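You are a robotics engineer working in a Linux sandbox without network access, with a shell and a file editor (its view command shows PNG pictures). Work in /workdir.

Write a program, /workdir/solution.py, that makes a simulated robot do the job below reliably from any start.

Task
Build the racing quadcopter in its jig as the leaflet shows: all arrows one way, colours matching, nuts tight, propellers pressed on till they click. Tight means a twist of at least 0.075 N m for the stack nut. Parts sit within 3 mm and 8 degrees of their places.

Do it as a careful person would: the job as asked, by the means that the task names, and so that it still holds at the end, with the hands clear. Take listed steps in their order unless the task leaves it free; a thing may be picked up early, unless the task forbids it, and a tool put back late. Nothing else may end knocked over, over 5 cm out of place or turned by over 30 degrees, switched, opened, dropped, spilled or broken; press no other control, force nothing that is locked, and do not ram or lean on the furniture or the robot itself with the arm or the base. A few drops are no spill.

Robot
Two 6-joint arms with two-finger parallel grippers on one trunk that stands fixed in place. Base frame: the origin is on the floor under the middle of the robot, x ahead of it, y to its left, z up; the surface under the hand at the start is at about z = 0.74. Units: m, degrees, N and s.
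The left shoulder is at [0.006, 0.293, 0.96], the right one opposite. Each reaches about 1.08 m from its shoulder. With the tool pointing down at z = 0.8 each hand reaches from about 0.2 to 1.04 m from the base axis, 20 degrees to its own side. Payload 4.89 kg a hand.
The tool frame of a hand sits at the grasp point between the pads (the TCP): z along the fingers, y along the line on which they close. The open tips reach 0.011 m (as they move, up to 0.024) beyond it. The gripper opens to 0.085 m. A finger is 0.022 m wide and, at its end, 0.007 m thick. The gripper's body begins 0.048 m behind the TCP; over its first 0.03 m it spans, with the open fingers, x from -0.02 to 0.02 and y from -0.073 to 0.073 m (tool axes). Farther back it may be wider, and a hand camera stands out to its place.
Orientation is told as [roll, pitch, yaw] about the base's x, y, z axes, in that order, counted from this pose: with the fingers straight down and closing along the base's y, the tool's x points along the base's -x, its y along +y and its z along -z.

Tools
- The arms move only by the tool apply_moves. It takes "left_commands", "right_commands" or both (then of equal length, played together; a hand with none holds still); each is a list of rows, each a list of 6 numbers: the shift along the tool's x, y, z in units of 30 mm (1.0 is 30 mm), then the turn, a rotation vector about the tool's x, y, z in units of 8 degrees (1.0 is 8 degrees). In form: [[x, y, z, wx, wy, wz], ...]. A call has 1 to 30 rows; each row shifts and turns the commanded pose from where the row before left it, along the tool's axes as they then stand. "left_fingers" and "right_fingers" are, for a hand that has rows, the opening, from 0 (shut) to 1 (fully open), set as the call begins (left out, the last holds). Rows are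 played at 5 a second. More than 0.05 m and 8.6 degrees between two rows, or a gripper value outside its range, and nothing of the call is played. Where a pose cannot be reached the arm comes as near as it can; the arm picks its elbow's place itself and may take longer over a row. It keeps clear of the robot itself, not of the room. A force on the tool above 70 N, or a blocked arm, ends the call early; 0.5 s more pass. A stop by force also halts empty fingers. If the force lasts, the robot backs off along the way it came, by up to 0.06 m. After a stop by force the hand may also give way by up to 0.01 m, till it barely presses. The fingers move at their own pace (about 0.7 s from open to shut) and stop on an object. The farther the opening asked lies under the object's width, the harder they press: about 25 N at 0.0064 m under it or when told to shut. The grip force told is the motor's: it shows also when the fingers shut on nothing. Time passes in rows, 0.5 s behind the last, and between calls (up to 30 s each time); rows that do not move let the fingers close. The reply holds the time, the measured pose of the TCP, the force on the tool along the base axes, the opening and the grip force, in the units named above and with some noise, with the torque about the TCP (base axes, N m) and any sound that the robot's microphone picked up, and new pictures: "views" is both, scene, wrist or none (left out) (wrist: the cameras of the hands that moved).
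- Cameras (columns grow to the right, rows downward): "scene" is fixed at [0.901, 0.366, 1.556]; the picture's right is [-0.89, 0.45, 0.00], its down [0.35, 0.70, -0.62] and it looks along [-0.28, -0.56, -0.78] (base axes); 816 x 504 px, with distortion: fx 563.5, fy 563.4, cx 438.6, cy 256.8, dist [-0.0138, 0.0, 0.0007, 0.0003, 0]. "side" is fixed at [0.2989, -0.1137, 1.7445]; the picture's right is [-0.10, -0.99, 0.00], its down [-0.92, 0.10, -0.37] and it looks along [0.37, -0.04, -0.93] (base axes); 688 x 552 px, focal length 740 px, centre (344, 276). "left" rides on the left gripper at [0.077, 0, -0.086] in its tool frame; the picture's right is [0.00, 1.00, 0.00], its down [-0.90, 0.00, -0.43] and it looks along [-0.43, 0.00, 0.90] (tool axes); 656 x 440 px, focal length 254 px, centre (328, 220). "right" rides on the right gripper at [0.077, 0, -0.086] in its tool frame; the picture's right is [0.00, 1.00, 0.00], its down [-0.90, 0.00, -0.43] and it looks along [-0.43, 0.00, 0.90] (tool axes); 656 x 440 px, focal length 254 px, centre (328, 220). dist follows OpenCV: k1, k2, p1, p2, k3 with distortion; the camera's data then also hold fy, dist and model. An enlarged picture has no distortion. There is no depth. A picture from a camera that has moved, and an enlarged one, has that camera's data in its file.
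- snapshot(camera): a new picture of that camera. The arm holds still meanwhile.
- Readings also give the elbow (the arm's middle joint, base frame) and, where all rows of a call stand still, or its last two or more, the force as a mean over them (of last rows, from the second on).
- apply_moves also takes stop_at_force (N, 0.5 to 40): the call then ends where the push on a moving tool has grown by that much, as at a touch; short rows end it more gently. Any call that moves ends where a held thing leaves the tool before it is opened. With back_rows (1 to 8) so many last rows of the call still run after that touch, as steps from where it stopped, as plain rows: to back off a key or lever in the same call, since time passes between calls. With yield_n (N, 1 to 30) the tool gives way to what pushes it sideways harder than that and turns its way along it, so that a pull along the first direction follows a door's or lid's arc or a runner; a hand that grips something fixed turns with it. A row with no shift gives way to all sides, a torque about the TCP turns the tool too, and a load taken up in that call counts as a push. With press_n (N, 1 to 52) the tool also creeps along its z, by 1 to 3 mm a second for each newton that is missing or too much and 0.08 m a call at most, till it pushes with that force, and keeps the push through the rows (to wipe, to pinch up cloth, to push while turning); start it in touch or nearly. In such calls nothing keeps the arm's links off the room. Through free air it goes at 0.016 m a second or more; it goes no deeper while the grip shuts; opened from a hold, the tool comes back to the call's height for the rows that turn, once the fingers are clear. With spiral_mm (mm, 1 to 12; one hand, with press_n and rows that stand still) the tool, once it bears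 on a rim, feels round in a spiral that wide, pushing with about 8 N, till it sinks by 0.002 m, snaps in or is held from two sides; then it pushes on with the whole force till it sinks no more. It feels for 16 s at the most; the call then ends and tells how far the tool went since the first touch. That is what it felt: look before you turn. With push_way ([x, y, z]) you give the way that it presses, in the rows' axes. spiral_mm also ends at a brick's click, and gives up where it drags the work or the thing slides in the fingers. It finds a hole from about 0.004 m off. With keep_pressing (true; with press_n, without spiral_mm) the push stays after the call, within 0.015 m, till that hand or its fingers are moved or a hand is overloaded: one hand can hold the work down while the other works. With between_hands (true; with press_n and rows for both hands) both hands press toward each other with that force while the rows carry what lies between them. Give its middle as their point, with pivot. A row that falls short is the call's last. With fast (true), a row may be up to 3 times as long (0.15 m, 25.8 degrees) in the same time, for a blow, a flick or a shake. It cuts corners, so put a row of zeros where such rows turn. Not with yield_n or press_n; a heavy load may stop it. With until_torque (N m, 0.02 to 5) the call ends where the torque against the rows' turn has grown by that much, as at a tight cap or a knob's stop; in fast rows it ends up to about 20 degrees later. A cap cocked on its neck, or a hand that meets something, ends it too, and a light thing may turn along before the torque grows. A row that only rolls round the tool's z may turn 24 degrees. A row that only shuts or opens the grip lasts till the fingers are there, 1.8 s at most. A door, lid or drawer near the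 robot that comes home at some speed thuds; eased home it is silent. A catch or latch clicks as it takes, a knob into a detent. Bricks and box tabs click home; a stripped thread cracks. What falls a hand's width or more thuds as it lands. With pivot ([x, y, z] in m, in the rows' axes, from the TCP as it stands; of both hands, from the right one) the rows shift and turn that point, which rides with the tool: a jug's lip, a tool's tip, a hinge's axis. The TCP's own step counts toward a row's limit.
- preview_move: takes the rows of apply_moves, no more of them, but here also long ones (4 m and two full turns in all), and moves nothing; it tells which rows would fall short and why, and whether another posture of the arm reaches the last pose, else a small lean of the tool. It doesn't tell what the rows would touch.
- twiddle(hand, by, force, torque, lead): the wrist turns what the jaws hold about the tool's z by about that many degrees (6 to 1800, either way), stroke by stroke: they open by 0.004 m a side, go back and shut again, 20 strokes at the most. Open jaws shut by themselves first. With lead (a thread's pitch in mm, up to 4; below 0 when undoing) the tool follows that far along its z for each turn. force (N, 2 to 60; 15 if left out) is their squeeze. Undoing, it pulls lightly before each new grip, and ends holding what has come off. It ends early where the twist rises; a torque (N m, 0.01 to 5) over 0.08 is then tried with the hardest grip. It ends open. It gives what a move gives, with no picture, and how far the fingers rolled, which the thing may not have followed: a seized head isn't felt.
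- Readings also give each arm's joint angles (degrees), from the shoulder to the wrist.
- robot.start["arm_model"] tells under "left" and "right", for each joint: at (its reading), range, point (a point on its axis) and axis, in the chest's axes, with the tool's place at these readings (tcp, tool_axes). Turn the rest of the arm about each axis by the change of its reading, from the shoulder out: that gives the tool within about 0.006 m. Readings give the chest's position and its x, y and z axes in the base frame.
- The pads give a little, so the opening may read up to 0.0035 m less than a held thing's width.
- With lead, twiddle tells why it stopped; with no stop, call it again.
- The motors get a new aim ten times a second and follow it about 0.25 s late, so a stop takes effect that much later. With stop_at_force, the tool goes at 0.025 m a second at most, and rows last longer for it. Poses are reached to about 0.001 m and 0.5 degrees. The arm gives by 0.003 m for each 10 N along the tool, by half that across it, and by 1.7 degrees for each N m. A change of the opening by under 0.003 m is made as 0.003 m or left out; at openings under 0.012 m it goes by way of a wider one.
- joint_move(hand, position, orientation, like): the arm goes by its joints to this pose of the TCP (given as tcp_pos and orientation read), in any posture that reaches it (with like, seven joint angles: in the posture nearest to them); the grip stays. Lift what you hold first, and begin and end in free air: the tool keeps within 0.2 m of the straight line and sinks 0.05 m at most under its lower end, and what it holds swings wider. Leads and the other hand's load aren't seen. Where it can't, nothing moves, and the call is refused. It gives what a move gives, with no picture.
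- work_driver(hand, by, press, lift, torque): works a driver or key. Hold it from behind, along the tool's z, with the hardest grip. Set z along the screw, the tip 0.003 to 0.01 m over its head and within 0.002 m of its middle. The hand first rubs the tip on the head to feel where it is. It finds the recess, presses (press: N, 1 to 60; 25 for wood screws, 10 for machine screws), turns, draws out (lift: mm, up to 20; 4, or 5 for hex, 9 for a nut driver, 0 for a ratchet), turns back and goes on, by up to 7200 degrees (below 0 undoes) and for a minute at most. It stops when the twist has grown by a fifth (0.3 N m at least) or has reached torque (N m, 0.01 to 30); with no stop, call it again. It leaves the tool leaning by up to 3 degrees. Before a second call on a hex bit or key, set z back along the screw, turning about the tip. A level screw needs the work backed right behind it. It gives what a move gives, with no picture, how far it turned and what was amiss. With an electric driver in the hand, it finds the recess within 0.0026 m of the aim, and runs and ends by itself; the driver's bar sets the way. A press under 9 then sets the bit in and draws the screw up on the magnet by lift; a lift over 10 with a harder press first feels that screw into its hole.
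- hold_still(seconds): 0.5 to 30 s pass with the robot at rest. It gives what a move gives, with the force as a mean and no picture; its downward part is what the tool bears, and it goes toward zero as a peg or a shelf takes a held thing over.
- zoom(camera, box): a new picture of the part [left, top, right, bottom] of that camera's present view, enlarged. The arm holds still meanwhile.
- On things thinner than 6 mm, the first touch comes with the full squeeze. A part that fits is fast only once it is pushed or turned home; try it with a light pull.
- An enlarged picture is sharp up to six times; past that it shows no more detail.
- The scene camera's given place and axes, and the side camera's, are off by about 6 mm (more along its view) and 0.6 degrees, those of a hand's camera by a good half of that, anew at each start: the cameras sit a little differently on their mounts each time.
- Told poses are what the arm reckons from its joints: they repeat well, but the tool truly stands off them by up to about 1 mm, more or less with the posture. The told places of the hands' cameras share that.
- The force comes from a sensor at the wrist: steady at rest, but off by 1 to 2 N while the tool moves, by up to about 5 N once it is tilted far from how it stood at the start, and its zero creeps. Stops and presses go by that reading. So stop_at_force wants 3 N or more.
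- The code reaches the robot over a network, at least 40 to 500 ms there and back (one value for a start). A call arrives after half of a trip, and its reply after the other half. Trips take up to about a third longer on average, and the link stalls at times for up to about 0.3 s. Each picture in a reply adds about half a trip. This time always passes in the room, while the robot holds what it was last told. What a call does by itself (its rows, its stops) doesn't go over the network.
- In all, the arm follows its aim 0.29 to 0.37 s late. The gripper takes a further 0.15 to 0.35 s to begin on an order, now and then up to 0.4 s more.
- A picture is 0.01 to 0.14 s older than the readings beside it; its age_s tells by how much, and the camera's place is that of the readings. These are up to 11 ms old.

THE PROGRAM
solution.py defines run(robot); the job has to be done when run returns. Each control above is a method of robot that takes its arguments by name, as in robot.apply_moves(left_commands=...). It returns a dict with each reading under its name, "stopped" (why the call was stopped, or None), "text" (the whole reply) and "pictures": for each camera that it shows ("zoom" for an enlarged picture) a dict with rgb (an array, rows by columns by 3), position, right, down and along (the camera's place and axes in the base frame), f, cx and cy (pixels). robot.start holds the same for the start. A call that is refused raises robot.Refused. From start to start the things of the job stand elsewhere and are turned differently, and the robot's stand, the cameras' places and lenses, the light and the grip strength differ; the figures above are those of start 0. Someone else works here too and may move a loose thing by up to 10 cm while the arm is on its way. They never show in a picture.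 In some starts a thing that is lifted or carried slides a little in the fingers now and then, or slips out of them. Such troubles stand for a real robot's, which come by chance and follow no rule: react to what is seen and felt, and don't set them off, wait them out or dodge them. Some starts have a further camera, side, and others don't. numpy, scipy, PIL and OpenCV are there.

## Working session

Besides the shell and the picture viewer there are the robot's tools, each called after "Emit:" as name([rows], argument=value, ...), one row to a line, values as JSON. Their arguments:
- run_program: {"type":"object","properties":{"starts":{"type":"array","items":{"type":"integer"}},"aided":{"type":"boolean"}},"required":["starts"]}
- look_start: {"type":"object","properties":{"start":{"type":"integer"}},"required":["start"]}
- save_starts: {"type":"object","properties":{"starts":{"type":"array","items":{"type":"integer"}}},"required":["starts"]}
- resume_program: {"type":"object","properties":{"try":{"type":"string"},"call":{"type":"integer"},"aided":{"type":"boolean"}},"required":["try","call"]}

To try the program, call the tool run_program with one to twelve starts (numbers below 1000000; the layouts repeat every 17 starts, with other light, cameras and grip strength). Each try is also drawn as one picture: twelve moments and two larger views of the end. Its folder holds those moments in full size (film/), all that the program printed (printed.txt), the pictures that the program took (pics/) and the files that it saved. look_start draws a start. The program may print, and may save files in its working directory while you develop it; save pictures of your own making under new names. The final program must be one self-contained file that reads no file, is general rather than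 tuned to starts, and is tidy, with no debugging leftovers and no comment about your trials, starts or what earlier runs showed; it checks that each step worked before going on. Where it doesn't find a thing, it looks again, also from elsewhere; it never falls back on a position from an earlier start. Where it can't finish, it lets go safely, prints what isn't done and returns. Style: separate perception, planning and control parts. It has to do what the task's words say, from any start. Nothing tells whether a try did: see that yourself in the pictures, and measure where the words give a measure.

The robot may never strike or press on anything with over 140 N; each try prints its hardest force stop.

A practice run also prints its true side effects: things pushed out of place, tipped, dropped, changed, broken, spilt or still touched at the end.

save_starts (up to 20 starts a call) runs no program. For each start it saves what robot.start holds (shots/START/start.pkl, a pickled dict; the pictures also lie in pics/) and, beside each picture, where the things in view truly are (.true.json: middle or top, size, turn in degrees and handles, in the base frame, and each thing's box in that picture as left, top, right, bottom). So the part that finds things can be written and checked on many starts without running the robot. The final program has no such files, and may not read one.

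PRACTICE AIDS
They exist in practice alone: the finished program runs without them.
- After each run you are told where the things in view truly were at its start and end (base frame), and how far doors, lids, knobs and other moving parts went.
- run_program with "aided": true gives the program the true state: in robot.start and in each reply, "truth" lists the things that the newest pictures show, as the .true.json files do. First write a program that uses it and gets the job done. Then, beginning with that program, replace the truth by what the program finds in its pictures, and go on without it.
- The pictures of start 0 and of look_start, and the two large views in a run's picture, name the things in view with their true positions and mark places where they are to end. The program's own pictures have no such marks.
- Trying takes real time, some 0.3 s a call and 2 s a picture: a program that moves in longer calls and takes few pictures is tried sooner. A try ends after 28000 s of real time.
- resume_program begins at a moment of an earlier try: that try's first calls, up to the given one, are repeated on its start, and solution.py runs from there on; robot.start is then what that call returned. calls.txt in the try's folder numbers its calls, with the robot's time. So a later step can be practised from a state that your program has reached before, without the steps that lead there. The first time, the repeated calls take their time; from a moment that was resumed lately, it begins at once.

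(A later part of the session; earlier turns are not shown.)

```bash
cd /workdir && cat src/80_build.py
```

```text
# ======================================================================================
# Control: taking the parts and fitting them
# ======================================================================================

SURE_SHARE = 0.7            # of an outline that has to meet edges for a part to count as seen
NUT_TORQUE, NUT_PITCH, NUT_TRAVEL = 0.1, 0.8, 4.6
PRESS_FORCE = 26.0
TURNS_IN_HAND = [pose(yaw=swing) @ leaning(pivot) for swing in (0, -4, 4, -8, 8, -12, 12)
                 for pivot in (0, -6, 6, -12, 12) if abs(swing) + abs(pivot) <= 14]


class Builder:
    """Fills the seats one after the other."""

    def __init__(self, link):
        self.link = link
        self.scout = Scout(link)
        self.rescuer = Rescuer(self.scout)
        self.room, self.hand = self.scout.room, self.scout.right
        self.seats = leaflet_seats()
        self.fitted = []

    def build(self):
        self.scout.begin([seat.kind for seat in self.seats])
        self.rescuer.remember()
        self.clear_way()
        for seat in self.seats:
            thing = self.fill(seat)
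            thing.frame, thing.fixed = levelled(thing.frame, self.place(seat)[2, 3]), True
            self.room.things.append(thing)
            self.fitted.append(thing)
            self.rescuer.remember()

    def withdraw(self):
        """Puts down whatever a hand still holds, and takes both hands clear."""
        for hand in (self.hand, self.scout.left):
            with contextlib.suppress(Trouble, Slip):
                if hand.load:
                    self.rescuer.put_back(hand)
            with contextlib.suppress(Trouble, Slip):
                if hand.load:
                    hand.lower(raised(hand.aim, self.room.table - hand.aim[2, 3]), 4.0)
                    self.let_go(hand, hand.load.thing)
                self.scout.park(hand)

    def carrier(self, seat):
        return self.scout.jig if seat.carrier is None else self.fitted[seat.carrier]

    def place(self, seat):
        return self.carrier(seat).frame @ seat.frame

    def fill(self, seat):
        """Fits a part to the seat, and returns it."""
        needs_fastening = seat.kind is NUT or seat.kind in PROPELLER.values()
        for _ in range(14):
            done = slipped = False
            try:
                turn = self.fetch(seat)
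                if turn is None:
                    continue
                thing = self.hand.load.thing
                done = self.put_on(seat, turn)
                if done and self.sits(thing, seat):
                    return thing
                if self.hand.load:
                    self.rescuer.put_back(self.hand)
            except Slip as slip:
                thing, slipped = slip.args[0], True
                note("SLIP", thing.kind.name, thing.frame)
            may_sit = thing.kind is seat.kind and (done or not needs_fastening)
            thing = self.rescuer.recover(thing.kind, thing.middle, not slipped,
                                         [self.place(seat)] if may_sit else [])
            if thing:
                return thing
        raise Trouble(f"a {seat.kind.name} could not be fitted")

    def candidates(self, kind):
        """The loose parts of a kind, the nearest first; doubtful ones only where there are no others."""
        if not self.room.loose(kind):
            self.room.update(self.scout.survey(70.0))
        if not self.room.loose(kind):
            self.rescuer.recover(kind, self.scout.jig.middle)
        things = self.room.loose(kind)
        return sorted((thing for thing in things if thing.merit >= min(SURE_MERIT, things[0].merit)),
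                      key=lambda thing: apart(thing.frame, self.scout.jig.frame))

    def fetch(self, seat):
        """Takes a part for the seat, and tells the turn at which to put it on.

        Tells None where it first had to look again or to move a part within reach."""
        things, place = self.candidates(seat.kind), self.place(seat)
        for thing in things:
            grasp = plan_fitting(self.room, self.hand.arm, thing, thing.frame, place)
            if grasp:
                return grasp.turn if self.take(self.scout.use(self.hand), thing, grasp.frame) else None
        if not any(self.shift(thing, self.room, place) for thing in things):
            self.room.things.remove(things[0])
            thing = self.rescuer.find(seat.kind, things[0].middle, carefully=True)
            carefully = self.rescuer.stand_up(thing, [])
            self.rescuer.recover(seat.kind, thing.middle, carefully)
        return None

    def shift(self, thing, later, place):
        """Moves a part to where it can be taken in the room as it will be. Tells whether it tried."""
        hands = {hand.arm: hand for hand in (self.hand, self.scout.left)}
        plan = plan_shift(later, self.hand.arm, thing, any_grasps(self.room, list(hands), thing), place)
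        if plan:
            hand = self.scout.use(hands[plan.arm])
            note("SHIFT", thing.kind.name, f"{hand.side} {f6(thing.frame)} {f6(plan.frame)} {f6(plan.spot)}")
            if self.take(hand, thing, plan.frame):
                self.put_down(hand, plan.spot)
        return plan is not None

    def clear_way(self):
        """Moves those parts away from the jig that the parts before them would shut in."""
        model = finished_model(self.seats, self.scout.jig)
        for thing in [thing for thing in self.room.things if not thing.fixed]:
            last = max(index for index, seat in enumerate(self.seats) if seat.kind is thing.kind)
            later = self.room.together_with(model[:last])
            if apart(thing.frame, self.scout.jig.frame) < 220.0 and thing in self.room.things \
                    and thing.merit > SURE_MERIT and not any_grasps(later, [self.hand.arm], thing):
                try:
                    self.shift(thing, later, model[last].frame)
                except Slip:
                    self.rescuer.recover(thing.kind, thing.middle)

    def find_again(self, thing):
        """Deals with a loose part that was not as it had been seen."""
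        if thing.merit < SURE_MERIT:
            self.room.dismiss(thing)
        else:
            self.room.things.remove(thing)
            self.room.map_strange(self.scout.look_around(thing.middle))
            self.rescuer.recover(thing.kind, thing.middle, carefully=True)

    def confirm(self, hand, thing):
        """Measures a loose part from close by. Tells whether it stands as it was taken to."""
        kind = thing.kind
        view = hand.look(thing.extent(12.0))
        fit = refine([view], kind.outline, thing.frame, [5, 5, 0.05, 0, 0, 5 if kind.symmetry else 0],
                     (7.0, 5.0, 3.0, *FINE_REACHES), about=pose(kind.grip.x))
        note("CONFIRM", kind.name, inverse(thing.frame) @ fit.frame, fit)
        if fit.share < SURE_SHARE or not (kind is SLEEVE or is_upright(view, kind, fit.frame)):
            return False
        thing.frame, thing.merit = fit.frame, 1.0
        thing.tint = (thing.tint + paint_of(view, kind, fit.frame)) / 2
        for twins in (MOTOR_ARM.values(), PROPELLER.values()):
            if kind in twins:
                thing.kind = min(twins, key=lambda twin: paint_error(thing.tint, twin.colour))
        return True

    def take(self, hand, thing, grasp):
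        """Closes the fingers on a loose part. Tells whether they hold it."""
        kind, grip = thing.kind, thing.kind.grip
        hand.travel(raised(thing.frame @ grasp, 55.0), grip.width + GRASP_GAP)
        if self.confirm(hand, thing):
            if thing.kind is not kind:
                return False
            goal = thing.frame @ grasp
            hand.move(raised(goal, 22.0 if kind is BOTTOM_PLATE else core_of(kind)[0].top + 4.0), stride=20.0)
            hand.lower(goal, 5.0)
            if hand.pose[2, 3] < goal[2, 3] + 2.0:
                hand.set_fingers(0.0)
                if -4.5 < hand.width - grip.width < 2.0:
                    self.room.things.remove(thing)
                    held = inverse(hand.pose) @ thing.frame
                    hand.load = Load(thing, pose(y=-apply(held, [grip.x, 0.0, 0.0])[1]) @ held, grip.width)
                    self.measure_grasp(hand)
                    return True
                hand.set_fingers(grip.width + GRASP_GAP)
            hand.move(raised(hand.aim, 55.0))
        self.find_again(thing)
        return False

    def measure_grasp(self, hand):
        """Measures where the fingers have pushed a part that still stands on the table."""
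        thing, frame, _ = hand.load
        kind, view = thing.kind, hand.look(thing.extent(5.0))
        fit = refine([view], kind.outline, view.hand @ frame, [1.5, 1.5, 0.05, 0, 0, 2 if kind.symmetry else 0],
                     FINE_REACHES, about=pose(kind.grip.x))
        note("GRASP", kind.name, inverse(view.hand @ frame) @ fit.frame, fit)
        if fit.share > 0.5:
            hand.load = hand.load._replace(frame=inverse(view.hand) @ fit.frame)

    def measure_load(self, view):
        """Measures how the part has slid in the fingers. Tells whether it is fit to be put on."""
        hand, (thing, frame, _) = self.hand, self.hand.load
        kind = thing.kind
        pads = inverse(frame) @ pose(z=5.0 - tip_depth(kind.grip.width))

        def fitted(slide, spread):
            start = view.hand @ frame @ pads @ slide @ inverse(pads)
            return refine([view], kind.outline, start, spread, (5.0, 3.0, *FINE_REACHES), about=pads)

        fit = fitted(pose(), [0.3, 0.3, 4, 1, 2, 1] if kind.symmetry else [0.3, 0.3, 4, 0, 0, 0])
        if fit.share < 0.8:
            spread = [2, 0.5, 3, 2, 4, 3] if kind.symmetry else [1.5, 0.3, 3, 0, 0, 0]
            other = best_of(fitted(pose(z=-drop) @ turn, spread) for drop in (0.0, 6.0)
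                            for turn in (TURNS_IN_HAND if kind.symmetry else [pose()]))
            fit = other if other.share > fit.share + 0.08 else fit
        note("HELD", kind.name, inverse(view.hand @ frame) @ fit.frame, fit)
        if fit.share > 0.6:
            hand.load = hand.load._replace(frame=inverse(view.hand) @ fit.frame)
        return fit.share > 0.6 and tilt_of(hand.load.frame) < DROOP

    def measure_carrier(self, view, seat):
        """Measures the thing that carries the seat. A motor arm may have swung a little."""
        carrier, (thing, frame, _) = self.carrier(seat), self.hand.load
        blinds = self.room.blinds(carrier) + blinds_of(thing.kind, view.hand @ frame)
        swings = (0.0, -1.3, 1.3, -2.6, 2.6) if seat.carrier else (0.0,)
        fit = best_of(refine([view], carrier.kind.outline, carrier.frame @ pose(20.0, yaw=swing) @ pose(-20.0),
                             [1, 1, 0.3, 0, 0, 0.7], FINE_REACHES, blinds, pose(*seat.frame[:3, 3]))
                      for swing in swings)
        note("TARGET", carrier.kind.name, inverse(carrier.frame @ seat.frame) @ fit.frame @ seat.frame, fit)
        if fit.share > 0.5:
            carrier.frame = fit.frame

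    def let_go(self, hand, thing):
        """Opens the fingers and lifts them off the part."""
        if hand.load:
            thing.frame, hand.load = hand.pose @ hand.load.frame, None
        hand.set_fingers(max(hand.width, thing.kind.grip.width + RELEASE_GAP))
        hand.move(raised(hand.aim, 55.0), stride=15.0)

    def put_down(self, hand, spot):
        thing, goal = hand.load.thing, spot @ inverse(hand.load.frame)
        hand.travel(raised(goal, 16.0))
        hand.lower(raised(goal, -3.0), 4.0)
        self.let_go(hand, thing)
        thing.frame = levelled(thing.frame, self.room.table)
        self.room.things.append(thing)

    def surroundings(self, seat):
        """Points that a picture should take in for the seat's carrier to be measured."""
        if seat.carrier == 0:
            return apply(self.carrier(seat).frame, [(x, y, z) for x, y in SCREWS for z in (35.0, 56.0)])
        if seat.carrier is None:
            return apply(self.place(seat), [(60.0 * a, 35.0 * b, 0.0) for a, b in CORNERS])
        return apply(self.place(seat), [(20.0 * a, 20.0 * b, 0.0) for a, b in CORNERS])

    def put_on(self, seat, turn):
        """Brings the part in the hand onto its seat, makes it fast and lets go. Tells whether it did."""
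        hand, kind, thing = self.hand, seat.kind, self.hand.load.thing

        def goal():
            return self.place(seat) @ pose(yaw=turn) @ inverse(hand.load.frame)

        for attempt in range(4):
            hover = raised(goal(), seat.entry + max(14.0, 0.22 * kind.reach))
            if attempt:
                hand.move(raised(hand.aim, hover[2, 3] - hand.aim[2, 3]), stride=8.0)
            else:
                hand.travel(hover)
            held = extent_of(kind, hand.pose @ hand.load.frame, 2.0)
            view = hand.look(np.concatenate([held, self.surroundings(seat)]))
            if not self.measure_load(view):
                return False
            self.measure_carrier(view, seat)
            hole = (28.3, 0.0, 0.0) if kind in MOTOR_ARM.values() else (0.0, 0.0, 0.0)
            hand.settle(raised(goal(), seat.entry + 3.0), apply(hand.load.frame, hole))
            hand.lower(raised(goal(), -3.0), 4.0 if kind is NUT else 8.0)
            note("DEPTH", kind.name, inverse(goal()) @ hand.pose)
            if hand.pose[2, 3] - goal()[2, 3] < (NUT_TRAVEL + 1.0 if kind is NUT else 2.5):
                fast = self.tighten(self.place(seat)) if kind is NUT \
                    else kind not in PROPELLER.values() or self.press_home()
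                self.let_go(hand, thing)
                return fast
        return False

    def tighten(self, place):
        """Screws the nut in the hand down. Tells whether it got tight."""
        hand = self.hand
        hand.load.thing.frame, hand.load = place, None
        for _ in range(6):
            reply = self.link.call("twiddle", hand=hand.side, by=720, force=15, torque=NUT_TORQUE,
                                   lead=NUT_PITCH)
            hand.aim = hand.pose
            if "torque" in (reply["stopped"] or ""):
                return True
            hand.move(pose(*place[:2, 3], hand.aim[2, 3], yaw_of(hand.aim)))
        return False

    def press_home(self):
        """Presses the propeller on, at need again with shut fingers. Tells whether it clicked."""
        hand, thing = self.hand, self.hand.load.thing
        thing.frame, hand.load = hand.pose @ hand.load.frame, None
        if hand.press(PRESS_FORCE):
            return True
        self.let_go(hand, thing)
        top = apply(thing.frame, [0.0, 0.0, core_of(thing.kind)[0].top + tip_depth(0.0)])
        touch = pose(*top, yaw_of(hand.aim))
        hand.move(raised(touch, 8.0), opening=0.0, stride=8.0)
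        hand.lower(raised(touch, -4.0), 4.0)
        clicked = hand.press(PRESS_FORCE + 6.0)
        hand.move(raised(hand.aim, 10.0))
        return clicked

    def sits(self, thing, seat):
        """Whether the picture shows the part on its seat."""
        kind, place = seat.kind, self.place(seat)
        if kind.symmetry == 180:
            place = place @ pose(yaw=180 * round(yaw_of(inverse(place) @ thing.frame) / 180))
        view = self.hand.look(np.concatenate([extent_of(kind, place, 6.0), self.surroundings(seat)]))
        spread = [1, 1, 2, 1, 1, 1.5] if kind.symmetry else [0.6, 0.6, 2, 0, 0, 0]
        fit = best_of(refine([view], kind.outline, start, spread, (3.0, *FINE_REACHES), self.room.blinds(),
                             pose(kind.grip.x)) for start in (place, levelled(thing.frame, place[2, 3])))
        note("SEAT", kind.name, inverse(place) @ fit.frame, fit)
        thing.frame = fit.frame
        return fit.share > 0.5 and lies_at(thing, place)


def run(robot):
    builder = Builder(Link(robot))
    try:
        builder.build()
    except Trouble as trouble:
        left = ", ".join(seat.kind.name for seat in builder.seats[len(builder.fitted):])
        print(f"Stopped, because {trouble}. Not fitted: {left or 'nothing'}.")
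    builder.withdraw()
```

```bash
cd /workdir && cat src/30_edges.py src/35_measure.py src/40_search.py
```

```text
# ======================================================================================
# Perception: pictures, and fitting the parts' outlines to the edges in them
# ======================================================================================

class View:
    """A picture with its camera's pose and the boxes (the fingers) that hide things in it."""

    def __init__(self, picture, grasp_point, correction, opening, table_tint):
        left, _, right = np.linalg.svd(
            np.stack([picture["right"], picture["down"], picture["along"]], axis=1))
        self.hand = pose(*grasp_point)
        self.hand[:3, :3] = left @ right @ CAMERA[:3, :3].T
        self.frame = self.hand @ CAMERA @ correction
        self.blinds = placed_boxes(self.hand, finger_boxes(opening + 1.0, grow=1.0))
        self.rgb = np.asarray(picture["rgb"])
        self.table_tint = table_tint
        self.f = float(picture["f"])
        self.centre = np.array([picture["cx"] - 0.5, picture["cy"] - 0.5])
        self._blurred = {}
        self._fields = {}

    def blurred(self, sigma):
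        sigma = 0.7 * 2.0 ** max(0, round(math.log2(sigma / 0.7)))
        if sigma not in self._blurred:
            self._blurred[sigma] = cv2.GaussianBlur(self.rgb.astype(np.float32), (0, 0), sigma)
        return self._blurred[sigma]

    def field(self, sigma):
        sigma = 0.7 * 2.0 ** max(0, round(math.log2(sigma / 0.7)))
        if sigma not in self._fields:
            self._fields[sigma] = edge_field(self, sigma)
        return self._fields[sigma]

    def pixels(self, in_camera):
        return self.centre + self.f * in_camera[..., :2] / np.maximum(in_camera[..., 2:], 1.0)

    def project(self, points):
        return self.pixels(apply(inverse(self.frame), points))

    def on_level(self, pixels, z):
        """Where the rays through these pixels meet the level z."""
        flat = (np.asarray(pixels, float) - self.centre) / self.f
        rays = np.concatenate([flat, np.ones_like(flat[..., :1])], -1) @ self.frame[:3, :3].T
        eye = self.frame[:3, 3]
        return eye + rays * ((z - eye[2]) / np.minimum(rays[..., 2:], -1e-3))

    def density(self, point):
        """Pixels for each mm at this point."""
        return self.f / max(apply(inverse(self.frame), point)[2], 1.0)

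    def shows(self, points, blinds=(), border=3.0):
        height, width = self.rgb.shape[:2]
        uv = self.project(points)
        shown = ((uv > border) & (uv < [width - 1 - border, height - 1 - border])).all(-1)
        for frame, half in (*self.blinds, *blinds):
            local = inverse(frame)
            eye = apply(local, self.frame[:3, 3])
            rays = apply(local, points) - eye
            rays[np.abs(rays) < 1e-6] = 1e-6
            first, second = (-half - eye) / rays, (half - eye) / rays
            enter = np.minimum(first, second).max(-1)
            leave = np.maximum(first, second).min(-1)
            shown &= ~((enter < leave) & (enter < 1.0) & (leave > 0.0))
        return shown

    def sample(self, pixels, sigma=0.7):
        flat = np.asarray(pixels, np.float32).reshape(-1, 2)
        rows = -(-len(flat) // 1024)
        grid = np.zeros((rows * 1024, 2), np.float32)
        grid[:len(flat)] = flat
        colours = cv2.remap(self.blurred(sigma), grid.reshape(rows, 1024, 2), None,
                            cv2.INTER_LINEAR, borderMode=cv2.BORDER_REPLICATE)
        return colours.reshape(-1, 3)[:len(flat)].reshape(*np.shape(pixels)[:-1], 3)


def edge_strength(inner, outer, shade):
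    """The contrast between the colours on an edge's two sides; shade tells the lighter side."""
    level = 0.5 * (inner + outer).mean(-1) + 25.0
    change = (inner - outer) / level[..., None]
    light = change.mean(-1)
    tint = inner / (inner.mean(-1, keepdims=True) + 12.0) \
        - outer / (outer.mean(-1, keepdims=True) + 12.0)
    strength = np.sqrt(light ** 2 + 0.5 * (tint ** 2).sum(-1))
    return np.where(light * shade < 0, 0.0, strength)


def seek_edges(view, pixels, normals, shade, reach):
    """For each pixel, how far along its normal the best edge lies, and how strong that is."""
    step = max(0.75, reach / 7.0)
    count = max(3, math.ceil(reach / step))
    offsets = step * np.arange(-count - 2, count + 3)
    tangents = normals[:, ::-1] * [1, -1]
    line = pixels[:, None] + offsets[None, :, None] * normals[:, None]
    profile = sum(view.sample(line + along * step * tangents[:, None], step)
                  for along in (-3.0, -1.5, 0.0, 1.5, 3.0)) / 5.0
    strength = edge_strength(profile[:, :-2], profile[:, 2:], shade[:, None])
    before, middle, after = strength[:, :-2], strength[:, 1:-1], strength[:, 2:]
    offsets = offsets[2:-2]
    merit = np.sqrt(middle) * (1.0 - 0.5 * (offsets / offsets[-1]) ** 2)
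    best = np.where((middle >= before) & (middle >= after), merit, 0.0).argmax(1)
    rows = np.arange(len(pixels))
    a, b, c = before[rows, best], middle[rows, best], after[rows, best]
    peak = (b >= a) & (b >= c)
    between = np.where(peak, 0.5 * (c - a) / np.maximum(2 * b - a - c, 1e-6), 0.0)
    return offsets[best] + step * between, np.where(peak, b, 0.0)


def image_edges(view, edges, frame):
    """The pixels and outward normals of edges that stand at frame in the camera's axes."""
    points = apply(frame, edges.points)
    pixels = view.pixels(points)
    tangents = unit(view.pixels(points + 0.1 * edges.tangents @ frame[:3, :3].T) - pixels)
    return pixels, tangents[:, ::-1] * [-1, 1]


Sighting = namedtuple("Sighting", "view outline blinds")


def fit_edges(sightings, frames, spread, reaches):
    """Finds the parameters with which each sighting's outline lies on its picture's edges.

    frames(parameters) gives each outline's pose in its camera's axes. The parameters are
    expected within spread of zero; reaches are the widths of the search, round by round (mm).
    Returns the parameters, and for each point of the outlines whether it met an edge."""
    spread = np.asarray(spread, float)
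    values = np.zeros(len(spread))
    met = np.zeros(1, bool)
    for reach in reaches:
        now = frames(values)
        varied = [frames(values + 1e-3 * row) for row in np.eye(len(values))]
        slopes, gaps, trust, fine = [], [], [], []
        for index, (view, outline, blinds) in enumerate(sightings):
            edges = outline.seen(view, view.frame @ now[index], blinds)
            if len(edges.points) < 4:
                continue
            pixels, normals = image_edges(view, edges, now[index])
            density = view.f / np.median(apply(now[index], edges.points)[:, 2])
            gap, strength = seek_edges(view, pixels, normals, edges.shade, reach * density)
            slope = [((view.pixels(apply(other[index], edges.points)) - pixels) * normals).sum(1)
                     for other in varied]
            slopes.append(np.stack(slope, 1) / 1e-3 / density)
            gaps.append(gap / density)
            trust.append(np.clip((strength - FAINT_EDGE) / (3 * FAINT_EDGE), 0.0, 1.0))
            fine.append(np.full(len(gap), max(0.2 * reaches[-1], 0.5 / density)))
        if not gaps:
            return values, np.zeros(1, bool)
        slopes, gaps, trust, fine = map(np.concatenate, (slopes, gaps, trust, fine))
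        change = np.zeros(len(values))
        for scale in (0.6, 0.4, 0.25, 0.15, 0.15):
            noise = np.maximum(scale * reach, fine)
            weight = trust / (1.0 + ((gaps - slopes @ change) / noise) ** 2) ** 2 / noise ** 2 / 3
            normal = slopes.T @ (slopes * weight[:, None]) + np.diag(spread ** -2.0)
            change = np.linalg.solve(normal, slopes.T @ (weight * gaps) - values / spread ** 2)
        values = values + change
        met = (np.abs(gaps - slopes @ change) < 3.2 * fine) & (trust > 0.1)
    return values, met
# ======================================================================================
# Perception: measuring a thing's pose, and calibrating a hand's camera
# ======================================================================================

FINE_REACHES = (2.0, 1.2, 0.8, 0.5, 0.4)

# share is how much of the outline met edges, support by how many points that outweighs the rest.
Fit = namedtuple("Fit", "frame share support")


def refine(views, outline, frame, spread, reaches, blinds=(), about=pose(), slack=0.0):
    """Fits an outline near frame. spread is how far each of the six nudges may go in the axes
    about, which are given in the outline's, and slack how far the views may disagree."""
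    spread = np.concatenate([spread, np.full(2 * len(views), slack)])
    free = np.flatnonzero(spread)
    starts = [inverse(view.frame) @ frame @ about for view in views]

    def steps(values):
        step = np.zeros(len(spread))
        step[free] = values
        return nudge(step[:6]) @ inverse(about), step[6:].reshape(-1, 2)

    def frames(values):
        change, shifts = steps(values)
        return [pose(*shift) @ start @ change for start, shift in zip(starts, shifts)]

    values, met = fit_edges([Sighting(view, outline, blinds) for view in views], frames, spread[free],
                            reaches)
    return Fit(frame @ about @ steps(values)[0], float(met.mean()), int(met.sum() - 1.5 * (~met).sum()))


def best_of(fits):
    return max(fits, key=lambda fit: fit.support)


def calibrate(views, jig_frame):
    """Fits the camera's true place on its hand, and the jig's pose, to several views of the jig."""
    def jig_at(values):
        return jig_frame @ pose(*values[6:])

    def frames(values):
        return [inverse(view.hand @ CAMERA @ nudge(values[:6])) @ jig_at(values) for view in views]

    sightings = [Sighting(view, JIG.outline, ()) for view in views]
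    spread = [5, 5, 5, 0.7, 0.7, 0.7, 8, 8, 0.01, 2]
    values, met = fit_edges(sightings, frames, spread, (9, 7, 5, 3, 2, 1.2, 0.8, 0.6))
    return nudge(values[:6]), jig_at(values), float(met.mean())
# ======================================================================================
# Perception: colours, and searching a picture for the parts
# ======================================================================================

SHADOW_TINT = np.array([0.1, -0.3])         # how far a shadow shifts the table's tint
LEAST_MERIT, SURE_MERIT = 0.55, 0.78
GREY_TINT = np.array([-0.14, 0.23])         # the tint of grey, against the table's


def tint_of(colours):
    """Red and blue against green, which hardly changes with the brightness."""
    logs = np.log(np.asarray(colours, np.float32) + 6.0)
    return logs[..., [0, 2]] - logs[..., [1]]


def commonest_tint(views):
    tints = np.concatenate([tint_of(view.blurred(1.4)[::4, ::4]).reshape(-1, 2) for view in views])
    tint = np.median(tints, axis=0)
    for width in (0.2, 0.1, 0.07, 0.07):
        tint = tints[np.linalg.norm(tints - tint, axis=1) < width].mean(0)
    return tint


def bare_table(view):
    """Which pixels show the bare table."""
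    colours = view.blurred(1.4)
    tint = tint_of(colours) - view.table_tint
    shade = np.clip(tint @ SHADOW_TINT / (SHADOW_TINT @ SHADOW_TINT), 0.0, 1.0)
    like = np.linalg.norm(tint - shade[..., None] * SHADOW_TINT, axis=-1) < 0.11
    light = np.log(colours.mean(-1) + 6.0)
    weight = like.astype(np.float32) + 1e-4
    usual = cv2.blur(light * weight, (61, 61)) / cv2.blur(weight, (61, 61))
    return like & (light - usual < 0.25) & (light - usual > -0.7)


def edge_field(view, sigma):
    """For each pixel the edge there, as a vector at twice the angle of the edge's normal."""
    colours = view.blurred(sigma)
    layers = np.dstack([np.log(colours.mean(-1) + 25.0), 0.6 * tint_of(colours + 10.0)])
    dy, dx = np.gradient(layers * sigma, axis=(0, 1))
    field = np.dstack([(dx * dx - dy * dy).sum(-1), 2 * (dx * dy).sum(-1)])
    field /= (dx * dx + dy * dy).sum(-1, keepdims=True) + 0.04 ** 2
    return cv2.GaussianBlur(field, (0, 0), sigma)


def paint_of(view, kind, frame):
    """The tint of a thing's core, against grey."""
    core, radius = core_of(kind)
    points = apply(frame, 0.85 * radius * spiral(66)[6:] + [core.x, 0.0, core.top])
    tints = tint_of(view.sample(view.project(points)))
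    return np.median(tints, axis=0) - view.table_tint - GREY_TINT


def paint_error(tint, colour):
    """How far a tint lies from a paint, which a highlight may have paled."""
    full = np.array(PAINTS[colour])
    return float(np.linalg.norm(tint - full * np.clip(tint @ full / (full @ full), 0.15, 1.0)))


def blobs(view, ground, level):
    """The largest circles that fit into what is not ground: their centres on a level, and radii."""
    height, width = ground.shape
    corners = view.on_level([(0, 0), (width, 0), (0, height), (width, height)], level)[:, :2]
    low = np.maximum(corners.min(0), view.frame[:2, 3] - 600.0)
    high = np.minimum(corners.max(0), view.frame[:2, 3] + 600.0)
    xs, ys = np.meshgrid(*(np.arange(a, b, 0.8) for a, b in zip(low, high)))
    points = np.dstack([xs, ys, np.full_like(xs, level)])
    covered = cv2.remap((~ground).astype(np.uint8), view.project(points).astype(np.float32), None,
                        cv2.INTER_NEAREST)
    count, holes, sizes, _ = cv2.connectedComponentsWithStats(1 - covered)
    covered[(sizes[:, cv2.CC_STAT_AREA] < 400)[holes]] = 1
    room = cv2.GaussianBlur(cv2.distanceTransform(covered, cv2.DIST_L2, 5) * 0.8, (0, 0), 1.0)
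    peaks = (room >= cv2.dilate(room, np.ones((9, 9)))) & (room > 3.5)
    circles = []
    for radius, point in sorted(zip(room[peaks], points[peaks]), key=lambda peak: -peak[0]):
        if all(np.linalg.norm(point - other) > 0.5 * size for other, size in circles):
            circles.append((point, float(radius)))
    return circles


def likely_frames(view, field, kind, middle, level):
    """The poses on a level, with the core near middle, at which the outline best meets edges."""
    core, radius = core_of(kind)
    edges = kind.outline.edges
    chosen = np.flatnonzero(edges.side != NEAR)
    chosen = chosen[np.linspace(0, len(chosen) - 1, min(len(chosen), 90)).astype(int)]
    points, tangents = edges.points[chosen] - [core.x, 0, 0], edges.tangents[chosen]
    stride = max(1.5, radius / 40.0)
    count = math.ceil(math.radians(kind.symmetry) * np.hypot(*points.T[:2]).max() / (2 * stride))
    yaws = np.linspace(0.0, kind.symmetry, max(count, 1), endpoint=False)
    steps = stride * np.arange(-2 - radius // 12, 3 + radius // 12)
    shifts = np.array([(x, y, 0.0) for x in steps for y in steps])
    centre = np.array([middle[0], middle[1], level])
    pixel_shifts = view.project(centre + shifts) - view.project(centre)
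    scores = []
    for yaw in yaws:
        frame = inverse(view.frame) @ pose(*centre, yaw)
        pixels, normals = image_edges(view, Edges(points, tangents, None, None), frame)
        wanted = np.stack([normals[:, 0] ** 2 - normals[:, 1] ** 2, 2 * normals.prod(1)], 1)
        seen = cv2.remap(field, (pixels + pixel_shifts[:, None]).astype(np.float32), None,
                         cv2.INTER_LINEAR)
        scores.append((seen * wanted).sum(-1).mean(-1))
    scores = np.array(scores)
    best = scores.max(1)
    peaks = np.flatnonzero((best >= np.roll(best, 1)) & (best >= np.roll(best, -1))
                           & (best > max(0.2, 0.7 * best.max())))
    return [pose(*(centre + shifts[scores[index].argmax()]), yaws[index]) @ pose(-core.x)
            for index in sorted(peaks, key=lambda index: -best[index])[:4]]


def matches(view, kind, point, size, level):
    """The ways in which a thing of this kind may make up a blob."""
    core, radius = core_of(kind)
    middle = view.on_level(view.project(point), level + (core.foot + core.top) / 2)
    tint = paint_of(view, kind, pose(middle[0] - core.x, middle[1], level))
    if not 0.75 * radius < size < 1.2 * radius + 4.0 or paint_error(tint, kind.colour) > 0.3:
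        return
    field = view.field(max(1.0, radius / 60.0) * view.density(point))
    for frame in likely_frames(view, field, kind, middle, level):
        if view.shows(apply(frame, kind.outline.edges.points)).mean() > 0.7:
            fit = refine([view], kind.outline, frame, [4, 4, 1.5, 0, 0, 4 if kind.symmetry else 0],
                         (radius / 20 + 2.5, 2.0, 1.6, 1.6), about=pose(core.x))
            tint = paint_of(view, kind, fit.frame)
            yield Thing(kind, levelled(fit.frame, level),
                        fit.share - 1.5 * paint_error(tint, kind.colour), tint)


def search(view, kinds, level, ground):
    """The things of these kinds that stand upright on a level; ground marks its bare pixels."""
    found = []
    for point, size in blobs(view, ground, level + 6.0):
        if not any(thing.covers(point) for thing in found):
            tried = [thing for kind in kinds for thing in matches(view, kind, point, size, level)]
            best = max(tried, key=lambda thing: thing.merit, default=None)
            if best is not None and best.merit > LEAST_MERIT:
                found.append(best)
    return found


def silhouettes(view, things, margin):
    """Which pixels the things cover."""
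    mask = np.zeros(view.rgb.shape[:2], np.uint8)
    for thing in things:
        for corners in thing.extent(margin).reshape(-1, 8, 3):
            if apply(inverse(view.frame), corners)[:, 2].min() > 10.0:
                cv2.fillConvexPoly(mask, cv2.convexHull(view.project(corners).astype(np.int32)), 1)
    return mask > 0
```

```bash
cd /workdir && cat src/45_room.py src/47_stray.py
```

```text
# ======================================================================================
# Perception: the room, with its tall things, its walls and what lies on the table
# ======================================================================================

def tall_points(first, second, table):
    """Points on things well above the table, from two pictures taken side by side."""
    lens = np.array([[first.f, 0, first.centre[0]], [0, first.f, first.centre[1]], [0, 0, 1]])
    between = inverse(first.frame) @ second.frame
    greys = [cv2.cvtColor(view.rgb, cv2.COLOR_RGB2GRAY) for view in (first, second)]
    greys[1] = cv2.warpPerspective(greys[1], lens @ between[:3, :3] @ np.linalg.inv(lens),
                                   greys[1].shape[::-1], borderMode=cv2.BORDER_REPLICATE)
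    span = 80
    matcher = cv2.StereoSGBM_create(0, span, 5, 200, 1600, 1, 31, 15, 300, 1)
    padded = [np.pad(grey, ((0, 0), (span, 0)), "edge") for grey in greys]
    shift = matcher.compute(*padded)[:, span:] / 16.0
    light = np.log(cv2.GaussianBlur(greys[0].astype(np.float32), (0, 0), 1.0) + 20.0)
    rows, columns = np.nonzero((np.abs(np.gradient(light, axis=1)) > 0.035) & (shift > 8.0))
    depth = first.f * between[0, 3] / shift[rows, columns]
    flat = (np.stack([columns, rows], 1) - first.centre) / first.f
    points = apply(first.frame, np.column_stack([flat * depth[:, None], depth]))
    return points[(points[:, 2] > table + 40.0) & (depth < 750.0) & first.shows(points)
                  & second.shows(points)]


def table_edges(view, table):
    """The long lines at which the bare table steps into shade: each an outward normal and offset."""
    light = np.log(view.blurred(0.7).mean(-1) + 10.0)
    slope = np.dstack(np.gradient(light)[::-1])
    sharp = cv2.Canny(*(np.int16(1000 * slope[..., axis]) for axis in (0, 1)), 35, 60,
                      L2gradient=True) > 0
    pixels, darker = np.argwhere(sharp)[:, ::-1], -unit(slope[sharp])
    inside = np.clip(np.round(pixels - 6 * darker), 0, PICTURE_SIZE - 1).astype(int)
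    eye = view.frame[:2, 3]
    points = view.on_level(pixels, table)
    outward = (darker * (pixels - view.project([*eye, table]))).sum(1) > 0
    sharp[sharp] = keep = bare_table(view)[inside[:, 1], inside[:, 0]] & outward \
        & view.shows(points) & (np.linalg.norm(points[:, :2] - eye, axis=1) < 1200.0)
    lines = cv2.HoughLines(sharp.astype(np.uint8), 1.5, math.radians(0.25), 80)
    edges = []
    for rho, theta in [] if lines is None else lines[:30, 0]:
        across = np.array([math.cos(theta), math.sin(theta)])
        chosen = points[keep & (np.abs(pixels @ across - rho) < 1.5) & (np.abs(darker @ across) > 0.9), :2]
        if len(chosen) > 80:
            along, normal = np.linalg.svd(chosen - chosen.mean(0), full_matrices=False)[2]
            normal = normal * np.sign((chosen.mean(0) - eye) @ normal)
            if 10.0 * len(np.unique(chosen @ along // 10.0)) > 300.0:
                edges.append((normal, float(chosen.mean(0) @ normal)))
    return edges


def disc(radius):
    size = 2 * round(radius / Room.CELL) + 1
    return cv2.getStructuringElement(cv2.MORPH_ELLIPSE, (size, size))


def large_patches(mask, area):
    _, labels, sizes, _ = cv2.connectedComponentsWithStats(mask.astype(np.uint8))
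    return (labels > 0) & (sizes[labels, cv2.CC_STAT_AREA] * Room.CELL ** 2 > area)


class Room:
    """The known things, the walls, and a map of how high everything else stands."""

    CELL = 3.0
    CORNER, SHAPE = np.array([0.0, -1200.0]), (500, 700)
    STRANGE_HEIGHT = 40.0       # what is allowed for things that are no parts and not tall

    def __init__(self, table):
        self.table = table
        self.things, self.walls, self.lain = [], [], []
        self.tall = np.zeros(self.SHAPE, np.float32)
        self.seen, self.strange, self.clutter = np.zeros((3, *self.SHAPE), bool)
        self.places = self.CORNER + self.CELL * np.dstack(np.indices(self.SHAPE))
        self._reliefs, self._heights = {}, {}

    def cells(self, points):
        index = np.round((points[..., :2] - self.CORNER) / self.CELL).astype(int)
        index = np.clip(index, 0, np.array(self.SHAPE) - 1)
        return index[..., 0], index[..., 1]

    def set_relief(self, side, views):
        """Takes in the walls that a hand's pictures show, and the tall things in the first two."""
        points = tall_points(*views[:2], self.table)
        covered = np.zeros(self.SHAPE, np.uint8)
        covered[self.cells(points)] = 1
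        points = points[large_patches(cv2.dilate(covered, disc(6)), 5000.0)[self.cells(points)]]
        edges = [edge for view in views for edge in table_edges(view, self.table)]
        walls = [(normal, offset) for normal, offset in edges if offset > 0
                 and np.sum(points[:, :2] @ normal > offset + 20.0) <= 0.02 * len(points)]
        self._reliefs[side] = points, walls
        self.walls = [wall for _, walls in self._reliefs.values() for wall in walls]
        self.map_tall()

    def map_tall(self):
        """Maps the tall things, but for low points where only the table or a part is seen to be."""
        points = np.concatenate([points for points, _ in self._reliefs.values()])
        points = points[(self.strange | ~self.seen)[self.cells(points)] | (points[:, 2] > self.table + 90.0)]
        relief = np.zeros(self.SHAPE, np.float32)
        np.maximum.at(relief, self.cells(points), points[:, 2] - self.table)
        self.tall = cv2.dilate(cv2.morphologyEx(relief, cv2.MORPH_CLOSE, disc(30)), disc(9))
        self._heights = {}

    def mark_clutter(self):
        """Counts all that is no part by now as clutter."""
        self.map_tall()
        self.clutter |= cv2.dilate(np.uint8(self.strange | ~self.seen | (self.tall > 0)), disc(3)) > 0

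    def update(self, views):
        """Takes in what lies on the table as these pictures show it."""
        found = [thing for view in views for thing in search(view, PARTS, self.table, bare_table(view))
                 if thing.merit > SURE_MERIT or not self.clutter[self.cells(thing.middle)]]
        self.things = [thing for thing in self.things if thing.fixed
                       or not any(view.shows(thing.extent(4.0)).all() for view in views)]
        for thing in sorted(found, key=lambda thing: -thing.merit):
            if not any(old.covers(thing.middle) or thing.covers(old.middle) for old in self.things):
                self.things.append(thing)
                self.lain.append(thing.middle)
        self.map_strange(views)

    def map_strange(self, views):
        """Marks where the pictures show neither the bare table nor a known thing."""
        points = np.dstack([self.places, np.full(self.SHAPE, self.table)])
        shown, explained = np.zeros((2, *self.SHAPE), bool)
        for view in views:
            pixels = view.project(points)
            inside = ((pixels > 0) & (pixels < PICTURE_SIZE - 1)).all(-1)
            inside[inside] = view.shows(points[inside])
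            columns, rows = np.round(pixels[inside]).astype(int).T
            explained[inside] |= (bare_table(view) | silhouettes(view, self.things, 4.0))[rows, columns]
            shown |= inside
        self.strange[shown] = large_patches(shown & ~explained, 50.0)[shown]
        self.seen |= shown
        self._heights = {}

    def loose(self, kind):
        """The loose parts of a kind, the surest first."""
        return sorted((thing for thing in self.things if thing.kind is kind and not thing.fixed),
                      key=lambda thing: -thing.merit)

    def cover(self, thing, margin):
        """Which cells lie under a thing that lies anyhow, or within margin of that."""
        mask = np.zeros(self.SHAPE, np.uint8)
        mask[self.cells(apply(thing.frame, thing.kind.surface[0]))] = 1
        return cv2.dilate(mask, disc(margin)) > 0

    def dismiss(self, thing):
        """Counts what was taken for a part as something foreign, to be left alone."""
        self.things.remove(thing)
        self.strange |= self.cover(thing, 3.0)
        self.clutter |= self.cover(thing, 6.0)
        self._heights = {}

    def explain(self, thing):
        """Clears the strange patches that a part accounts for."""
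        self.strange &= self.clutter | ~self.cover(thing, 24.0)
        self._heights = {}

    def odd_places(self, near):
        """The middles of the strange patches that were not there at first, the nearest first.

        Those beside clutter come later, as they may be that clutter seen from elsewhere."""
        _, _, sizes, middles = cv2.connectedComponentsWithStats(np.uint8(self.strange & ~self.clutter))
        places = self.CORNER + self.CELL * middles[1:][sizes[1:, cv2.CC_STAT_AREA] > 5, ::-1]
        beside_clutter = cv2.dilate(np.uint8(self.clutter), disc(9))
        return sorted((place for place in places if self.wall_gap(place[None]) > 0.0),
                      key=lambda place: math.dist(place, near[:2]) + 200.0 * beside_clutter[self.cells(place)])

    def blinds(self, without=None):
        """The boxes of the fixed things, which hide what lies behind them."""
        return [blind for thing in self.things if thing.fixed and thing is not without
                for blind in blinds_of(thing.kind, thing.frame)]

    def among_things(self):
        """Which cells lie between places where things were seen, and so are surely on the table."""
        mask = np.zeros(self.SHAPE, np.uint8)
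        rows, columns = self.cells(np.array(self.lain))
        return cv2.fillConvexPoly(mask, cv2.convexHull(np.int32(np.stack([columns, rows], 1))), 1)

    def together_with(self, things):
        """The room as it would be with these things in it as well."""
        room = copy.copy(self)
        room.things = self.things + things
        return room

    def without_loose(self):
        """The room less the loose parts, which a finger may at need push aside."""
        room = copy.copy(self)
        room.things = [thing for thing in self.things if thing.fixed]
        room.strange = cv2.erode(np.uint8(self.strange & self.clutter), disc(3)) > 0
        room.tall, room._heights = cv2.erode(self.tall, disc(9)), {}
        return room

    def heights(self, margin):
        if margin not in self._heights:
            heights = np.maximum(self.tall, self.strange * np.float32(self.STRANGE_HEIGHT))
            self._heights[margin] = cv2.dilate(heights, disc(margin))
        return self._heights[margin]

    def headroom(self, points, margin, without=None):
        """How far the points stay above everything that is within margin to their sides."""
        least = (points[:, 2] - self.table - self.heights(margin)[self.cells(points)]).min()
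        low = points[points[:, 2] < self.table + 90.0 + least]
        for thing in self.things:
            if thing is not without:
                near = low[np.hypot(*(low[:, :2] - thing.frame[:2, 3]).T) < 150.0 + margin]
                local = apply(inverse(thing.frame), near)
                for solid in thing.kind.solids if len(local) else ():
                    over = local[beside(solid, local) < margin, 2]
                    least = min(least, over.min(initial=np.inf) - solid.top)
        return float(least)

    def wall_gap(self, points):
        return min((offset - (points[:, :2] @ normal).max() for normal, offset in self.walls),
                   default=np.inf)
# ======================================================================================
# Perception: locating a stray part, one that has fallen and lies anyhow
# ======================================================================================

STRAY_REACHES = (4.0, 2.8, 2.0, 1.4, 1.0, 0.7, 0.6)


def off_table(view):
    """For each pixel: -1 on the lit table, 1 on other things, and between in what may be shade."""
    bare = bare_table(view)
    light = np.log(view.blurred(1.4).mean(-1) + 6.0)
    usual = light
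    for margin in (9.0, 0.1, 0.1):
        weight = (bare & (light > usual - margin)) + 1e-4
        usual = cv2.blur(light * weight, (121, 121)) / cv2.blur(weight, (121, 121))
    return np.where(bare, np.interp(light - usual, (-0.35, -0.12), (0.0, -1.0)), 1.0)


def changes(view, earlier, level):
    """For each pixel: 1 where it differs from an earlier picture, 0 in new shade, else below 0."""
    pixels = np.dstack(np.meshgrid(*(np.arange(size) for size in view.rgb.shape[1::-1])))
    places = earlier.project(view.on_level(pixels, level)).astype(np.float32)
    before = np.log(cv2.remap(earlier.blurred(0.7), places, None, cv2.INTER_LINEAR,
                              borderMode=cv2.BORDER_REPLICATE) + 10.0)
    now = np.log(view.blurred(0.7) + 10.0)
    now -= np.median(now - before, axis=(0, 1))
    square = np.ones((3, 3))
    change = cv2.blur(now - np.clip(now, cv2.erode(before, square), cv2.dilate(before, square)), (3, 3))
    light, tint = change.mean(-1), change[..., [0, 2]] - change[..., [1]]
    shade = np.clip(tint @ SHADOW_TINT / (SHADOW_TINT @ SHADOW_TINT), 0.0, np.maximum(-light, 0.0))
    painted = np.linalg.norm(tint - shade[..., None] * SHADOW_TINT, axis=-1)
    return np.maximum(np.interp(painted - 0.2 * np.maximum(-light, 0.0), (0.05, 0.16), (-0.7, 1.0)),
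                      np.interp(light, (-1.0, -0.5, -0.15, -0.08, 0.08, 0.16), (0.6, 0, -0.1, -0.7, -0.7, 1)))


def roofs(view, things):
    """For each pixel, the height below which the things hide what lies there."""
    slices = [(thing.frame[2, 3] + z, apply(thing.frame, [(*corner, z) for corner in rim_of(solid)]))
              for thing in things for solid in thing.kind.body
              for z in np.linspace(solid.foot, solid.top, 4)]
    heights = np.zeros(view.rgb.shape[:2], np.float32)
    for height, corners in sorted(slices, key=lambda piece: piece[0]):
        if apply(inverse(view.frame), corners)[:, 2].min() > 10.0:
            cv2.fillConvexPoly(heights, np.round(view.project(corners)).astype(np.int32), height)
    return heights


class Evidence:
    """How much the pixels of some pictures speak for a stray; earlier ones show the place without."""

    def __init__(self, room, views, earlier):
        self.room, self.layers = room, []
        self.floor = np.full(room.SHAPE, room.table)
        for jig in (thing for thing in room.things if thing.kind is JIG):
            local = apply(inverse(jig.frame), np.dstack([room.places, self.floor]))
            self.floor += np.max([solid.top * (beside(solid, local) < -3.0) for solid in JIG.solids], axis=0)
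        for index, view in enumerate(views):
            pixels = np.dstack(np.meshgrid(*(np.arange(size) for size in view.rgb.shape[1::-1])))
            ground = view.on_level(pixels, room.table)
            votes = off_table(view)
            if earlier:
                changed = changes(view, earlier[index], room.table + 20.0)
                votes = np.where(votes < 1.0, np.minimum(votes, changed), changed)
                known = silhouettes(view, [thing for thing in room.things if not thing.fixed], 1.0)
            else:
                known = silhouettes(view, room.things, 1.0) | room.clutter[room.cells(ground)]
            votes = np.where(known, np.minimum(votes, 0.0), votes) * view.shows(ground)
            self.layers.append((view, votes.astype(np.float32), roofs(view, room.things)))

    def votes(self, points):
        """For each picture, its camera's place and its votes at these points."""
        for view, votes, roof in self.layers:
            pixels = np.clip(view.project(points) + 0.5, 0, PICTURE_SIZE - 1).astype(np.int32)
            at = pixels[..., 1], pixels[..., 0]
            yield view.frame[:3, 3], votes[at] * (points[..., 2] > roof[at] - 2.0)

    def likely_places(self, middle, half):
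        """The places near a point at which most pictures show something new."""
        across = np.arange(-half, half, 3.0)
        places = np.stack(np.meshgrid(middle[0] + across, middle[1] + across,
                                      self.room.table + np.arange(3.0, 110.0, 3.0)), -1).reshape(-1, 3)
        return places[sum(votes for _, votes in self.votes(places)) > 1.5]

    def sunk(self, points):
        """How far points lie within the table or the jig, up to 3 mm."""
        return np.clip(self.floor[self.room.cells(points)] - 1.5 - points[..., 2], 0.0, 3.0)

    def score(self, kind, frames, count):
        """For each pose, the area of the part's picture that the pixels bear out (square mm)."""
        points, normals, area = kind.surface
        turns = frames[:, :3, :3].transpose(0, 2, 1)
        points, normals = points[:count] @ turns + frames[:, None, :3, 3], normals[:count] @ turns
        total = -self.sunk(points)
        for eye, votes in self.votes(points):
            facing = normals @ unit(eye - points.mean(1))[..., None]
            total += votes * np.maximum(facing[..., 0], 0.0) / len(self.layers)
        return area * total.mean(1)

    def fill(self, kind, frame):
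        """How far the pixels bear out the exact silhouette of a part's body; about one at best."""
        total = 0.0
        for view, votes, roof in self.layers:
            mask = np.zeros(votes.shape, np.uint8)
            for solid in kind.body:
                corners = apply(frame, [(*corner, z) for corner in rim_of(solid) for z in solid[-2:]])
                cv2.fillConvexPoly(mask, cv2.convexHull(np.int32(8 * view.project(corners))), 1, shift=3)
            centre = apply(frame, kind.centre)
            total += votes[(mask > 0) & (roof < centre[2] + 4.0)].sum() / view.density(centre) ** 2
        return 4.0 * (total / len(self.layers) / kind.surface[2] - self.sunk(apply(frame, kind.surface[0])).mean())


def turned_about(frames, centre, turns, shifts):
    """The poses, each turned about a point in its own axes and shifted."""
    result = frames.copy()
    result[:, :3, :3] = frames[:, :3, :3] @ turns.as_matrix()
    result[:, :3, 3] += (frames[:, :3, :3] - result[:, :3, :3]) @ centre + shifts
    return result


def distinct(kind, frames, count):
    """The first so many of the poses that are not much the same as one before them."""
    points = kind.surface[0]
    axes = np.sqrt(3.0) * np.diag(points.std(0))
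    ends = axes @ frames[:, :3, :3].transpose(0, 2, 1)
    spans = np.einsum("nki,nkj->nij", ends, ends).reshape(-1, 9) / axes.max()
    marks = np.hstack([frames[:, :3, :3] @ points.mean(0) + frames[:, :3, 3], spans])
    chosen, free = [], np.ones(len(frames), bool)
    while free.any() and len(chosen) < count:
        chosen.append(free.argmax())
        free &= np.linalg.norm(marks - marks[chosen[-1]], axis=1) > 2.0 + 0.2 * axes.max()
    return frames[chosen]


def rough_poses(evidence, kind, places):
    """The poses in which a part best fills what is new in the pictures, the best first."""
    chance, count = np.random.default_rng(0), 30000
    frames = turned_about(np.tile(pose(*-kind.centre), (count, 1, 1)), kind.centre,
                          Rotation.from_quat(chance.normal(size=(count, 4))), chance.choice(places, count))
    scores = evidence.score(kind, frames, 50)
    for kept, points, shift, turn in ((300, 70, 3.5, 12.0), (70, 200, 1.8, 7.0), (24, 600, 0.8, 3.5)):
        frames = distinct(kind, frames[np.argsort(-scores)[:3000]], kept)
        scores = evidence.score(kind, frames, points)
        for _ in range(60):
            size = chance.uniform(0.1, 1.0, (len(frames), 3))
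            turns = Rotation.from_rotvec(chance.normal(0, turn * size), degrees=True)
            tried = turned_about(frames, kind.centre, turns, chance.normal(0, shift * size))
            gained = evidence.score(kind, tried, points)
            frames[gained > scores], scores = tried[gained > scores], np.maximum(gained, scores)
    good = np.argsort(-scores)[:np.sum(scores > 0.6 * scores.max())]
    return distinct(kind, frames[good], 5 if kind.symmetry else 2)


def turned_over(kind, frame):
    return frame @ pose(*kind.centre) @ nudge([0, 0, 0, 180, 0, 0]) @ pose(*-kind.centre)


def lookalikes(kind, frame):
    """The turns of a part about its centre that would leave its silhouette much the same."""
    if kind.symmetry:
        turns = [pose(yaw=yaw) @ nudge([0, 0, 0, roll, 0, 0])
                 for yaw in range(0, kind.symmetry, 90) for roll in (0, 180)]
    else:
        turns = [np.eye(4), *(pose(yaw=137.5 * index) @ leaning(math.degrees(math.acos(height)))
                              for index, height in enumerate(np.linspace(0.95, -1.0, 24)))]
    return [frame @ pose(*kind.centre) @ turn @ pose(*-kind.centre) for turn in turns]


def lies_at(thing, place):
    """Whether a part lies in a pose, give or take what pictures cannot tell."""
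    kind, error = thing.kind, inverse(place) @ thing.frame
    if np.linalg.norm(apply(error, kind.centre) - kind.centre) > 2.4:
        return False
    if not kind.symmetry:
        return tilt_of(error) < 12.0
    return tilt_of(error) < 2.5 and abs(wrap(yaw_of(error) * 360.0 / kind.symmetry)) < 8.0


def locate(room, kind, views, earlier, middle, half, seats=()):
    """A part of this kind that is new within half of a point, or None. It may be on one of the seats."""
    evidence = Evidence(room, views, earlier)
    places = evidence.likely_places(middle, half)
    starts = [other for frame in (rough_poses(evidence, kind, places) if len(places) > 8 else ())
              for other in lookalikes(kind, frame)]
    if not starts and not seats:
        return None
    spread = np.array([3, 3, 3, 8, 8, 8] if kind.symmetry else [1.5, 1.5, 1.5, 20, 20, 0])
    chance, about, blinds, ranked = np.random.default_rng(0), pose(*kind.centre), room.blinds(), []
    full_support = len(kind.all_round.edges.points) * len(views)
    for attempt in range(5):
        starts.sort(key=lambda start: -evidence.score(kind, start[None], 600)[0])
        for start in [*seats, *starts[:24 if kind.symmetry else 40]]:
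            fit = refine(views, kind.all_round, start, spread, STRAY_REACHES, blinds, about, 0.7)
            ranked.append((fit.support / full_support + evidence.fill(kind, fit.frame), fit))
        ranked.sort(key=lambda entry: -entry[0])
        best = ranked[0][1]
        if attempt and best.share > 0.86:
            break
        starts = lookalikes(kind, best.frame) + [
            fit.frame @ about @ nudge(chance.normal(0.0, 0.8 * spread)) @ inverse(about)
            for _, fit in ranked[:4] for _ in range(3)]
    if earlier:
        before = refine(earlier, kind.all_round, best.frame, spread / 6, STRAY_REACHES[3:], blinds, about, 0.7)
        is_new = before.share < best.share - 0.2
    else:
        is_new = evidence.score(kind, best.frame[None], 900)[0] > 0.025 * kind.surface[2]
    note("LOCATE", kind.name, f"{f6(best.frame)} tilt {tilt_of(best.frame):.0f} edges {best.support / full_support:.2f} filled {4.0 * evidence.score(kind, best.frame[None], 900)[0] / kind.surface[2]:.2f} before {before.share if earlier else 0:.2f}", best)
    if not is_new or best.share < 0.72 or best.support < 0.08 * full_support:
        return None
    same_both_ways = kind is SLEEVE and tilt_of(best.frame) > 90.0
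    return Thing(kind, turned_over(kind, best.frame) if same_both_ways else best.frame)


def is_upright(view, kind, frame):
    """Whether a part seen at frame shows its top rather than its underside."""
    top, underside = (refine([view], kind.all_round, other, [1, 1, 0.1, 0, 0, 1], FINE_REACHES)
                      for other in (frame, turned_over(kind, frame)))
    note("UPRIGHT", kind.name, f"{top.support} {underside.support}")
    return top.support > underside.support - 15
```

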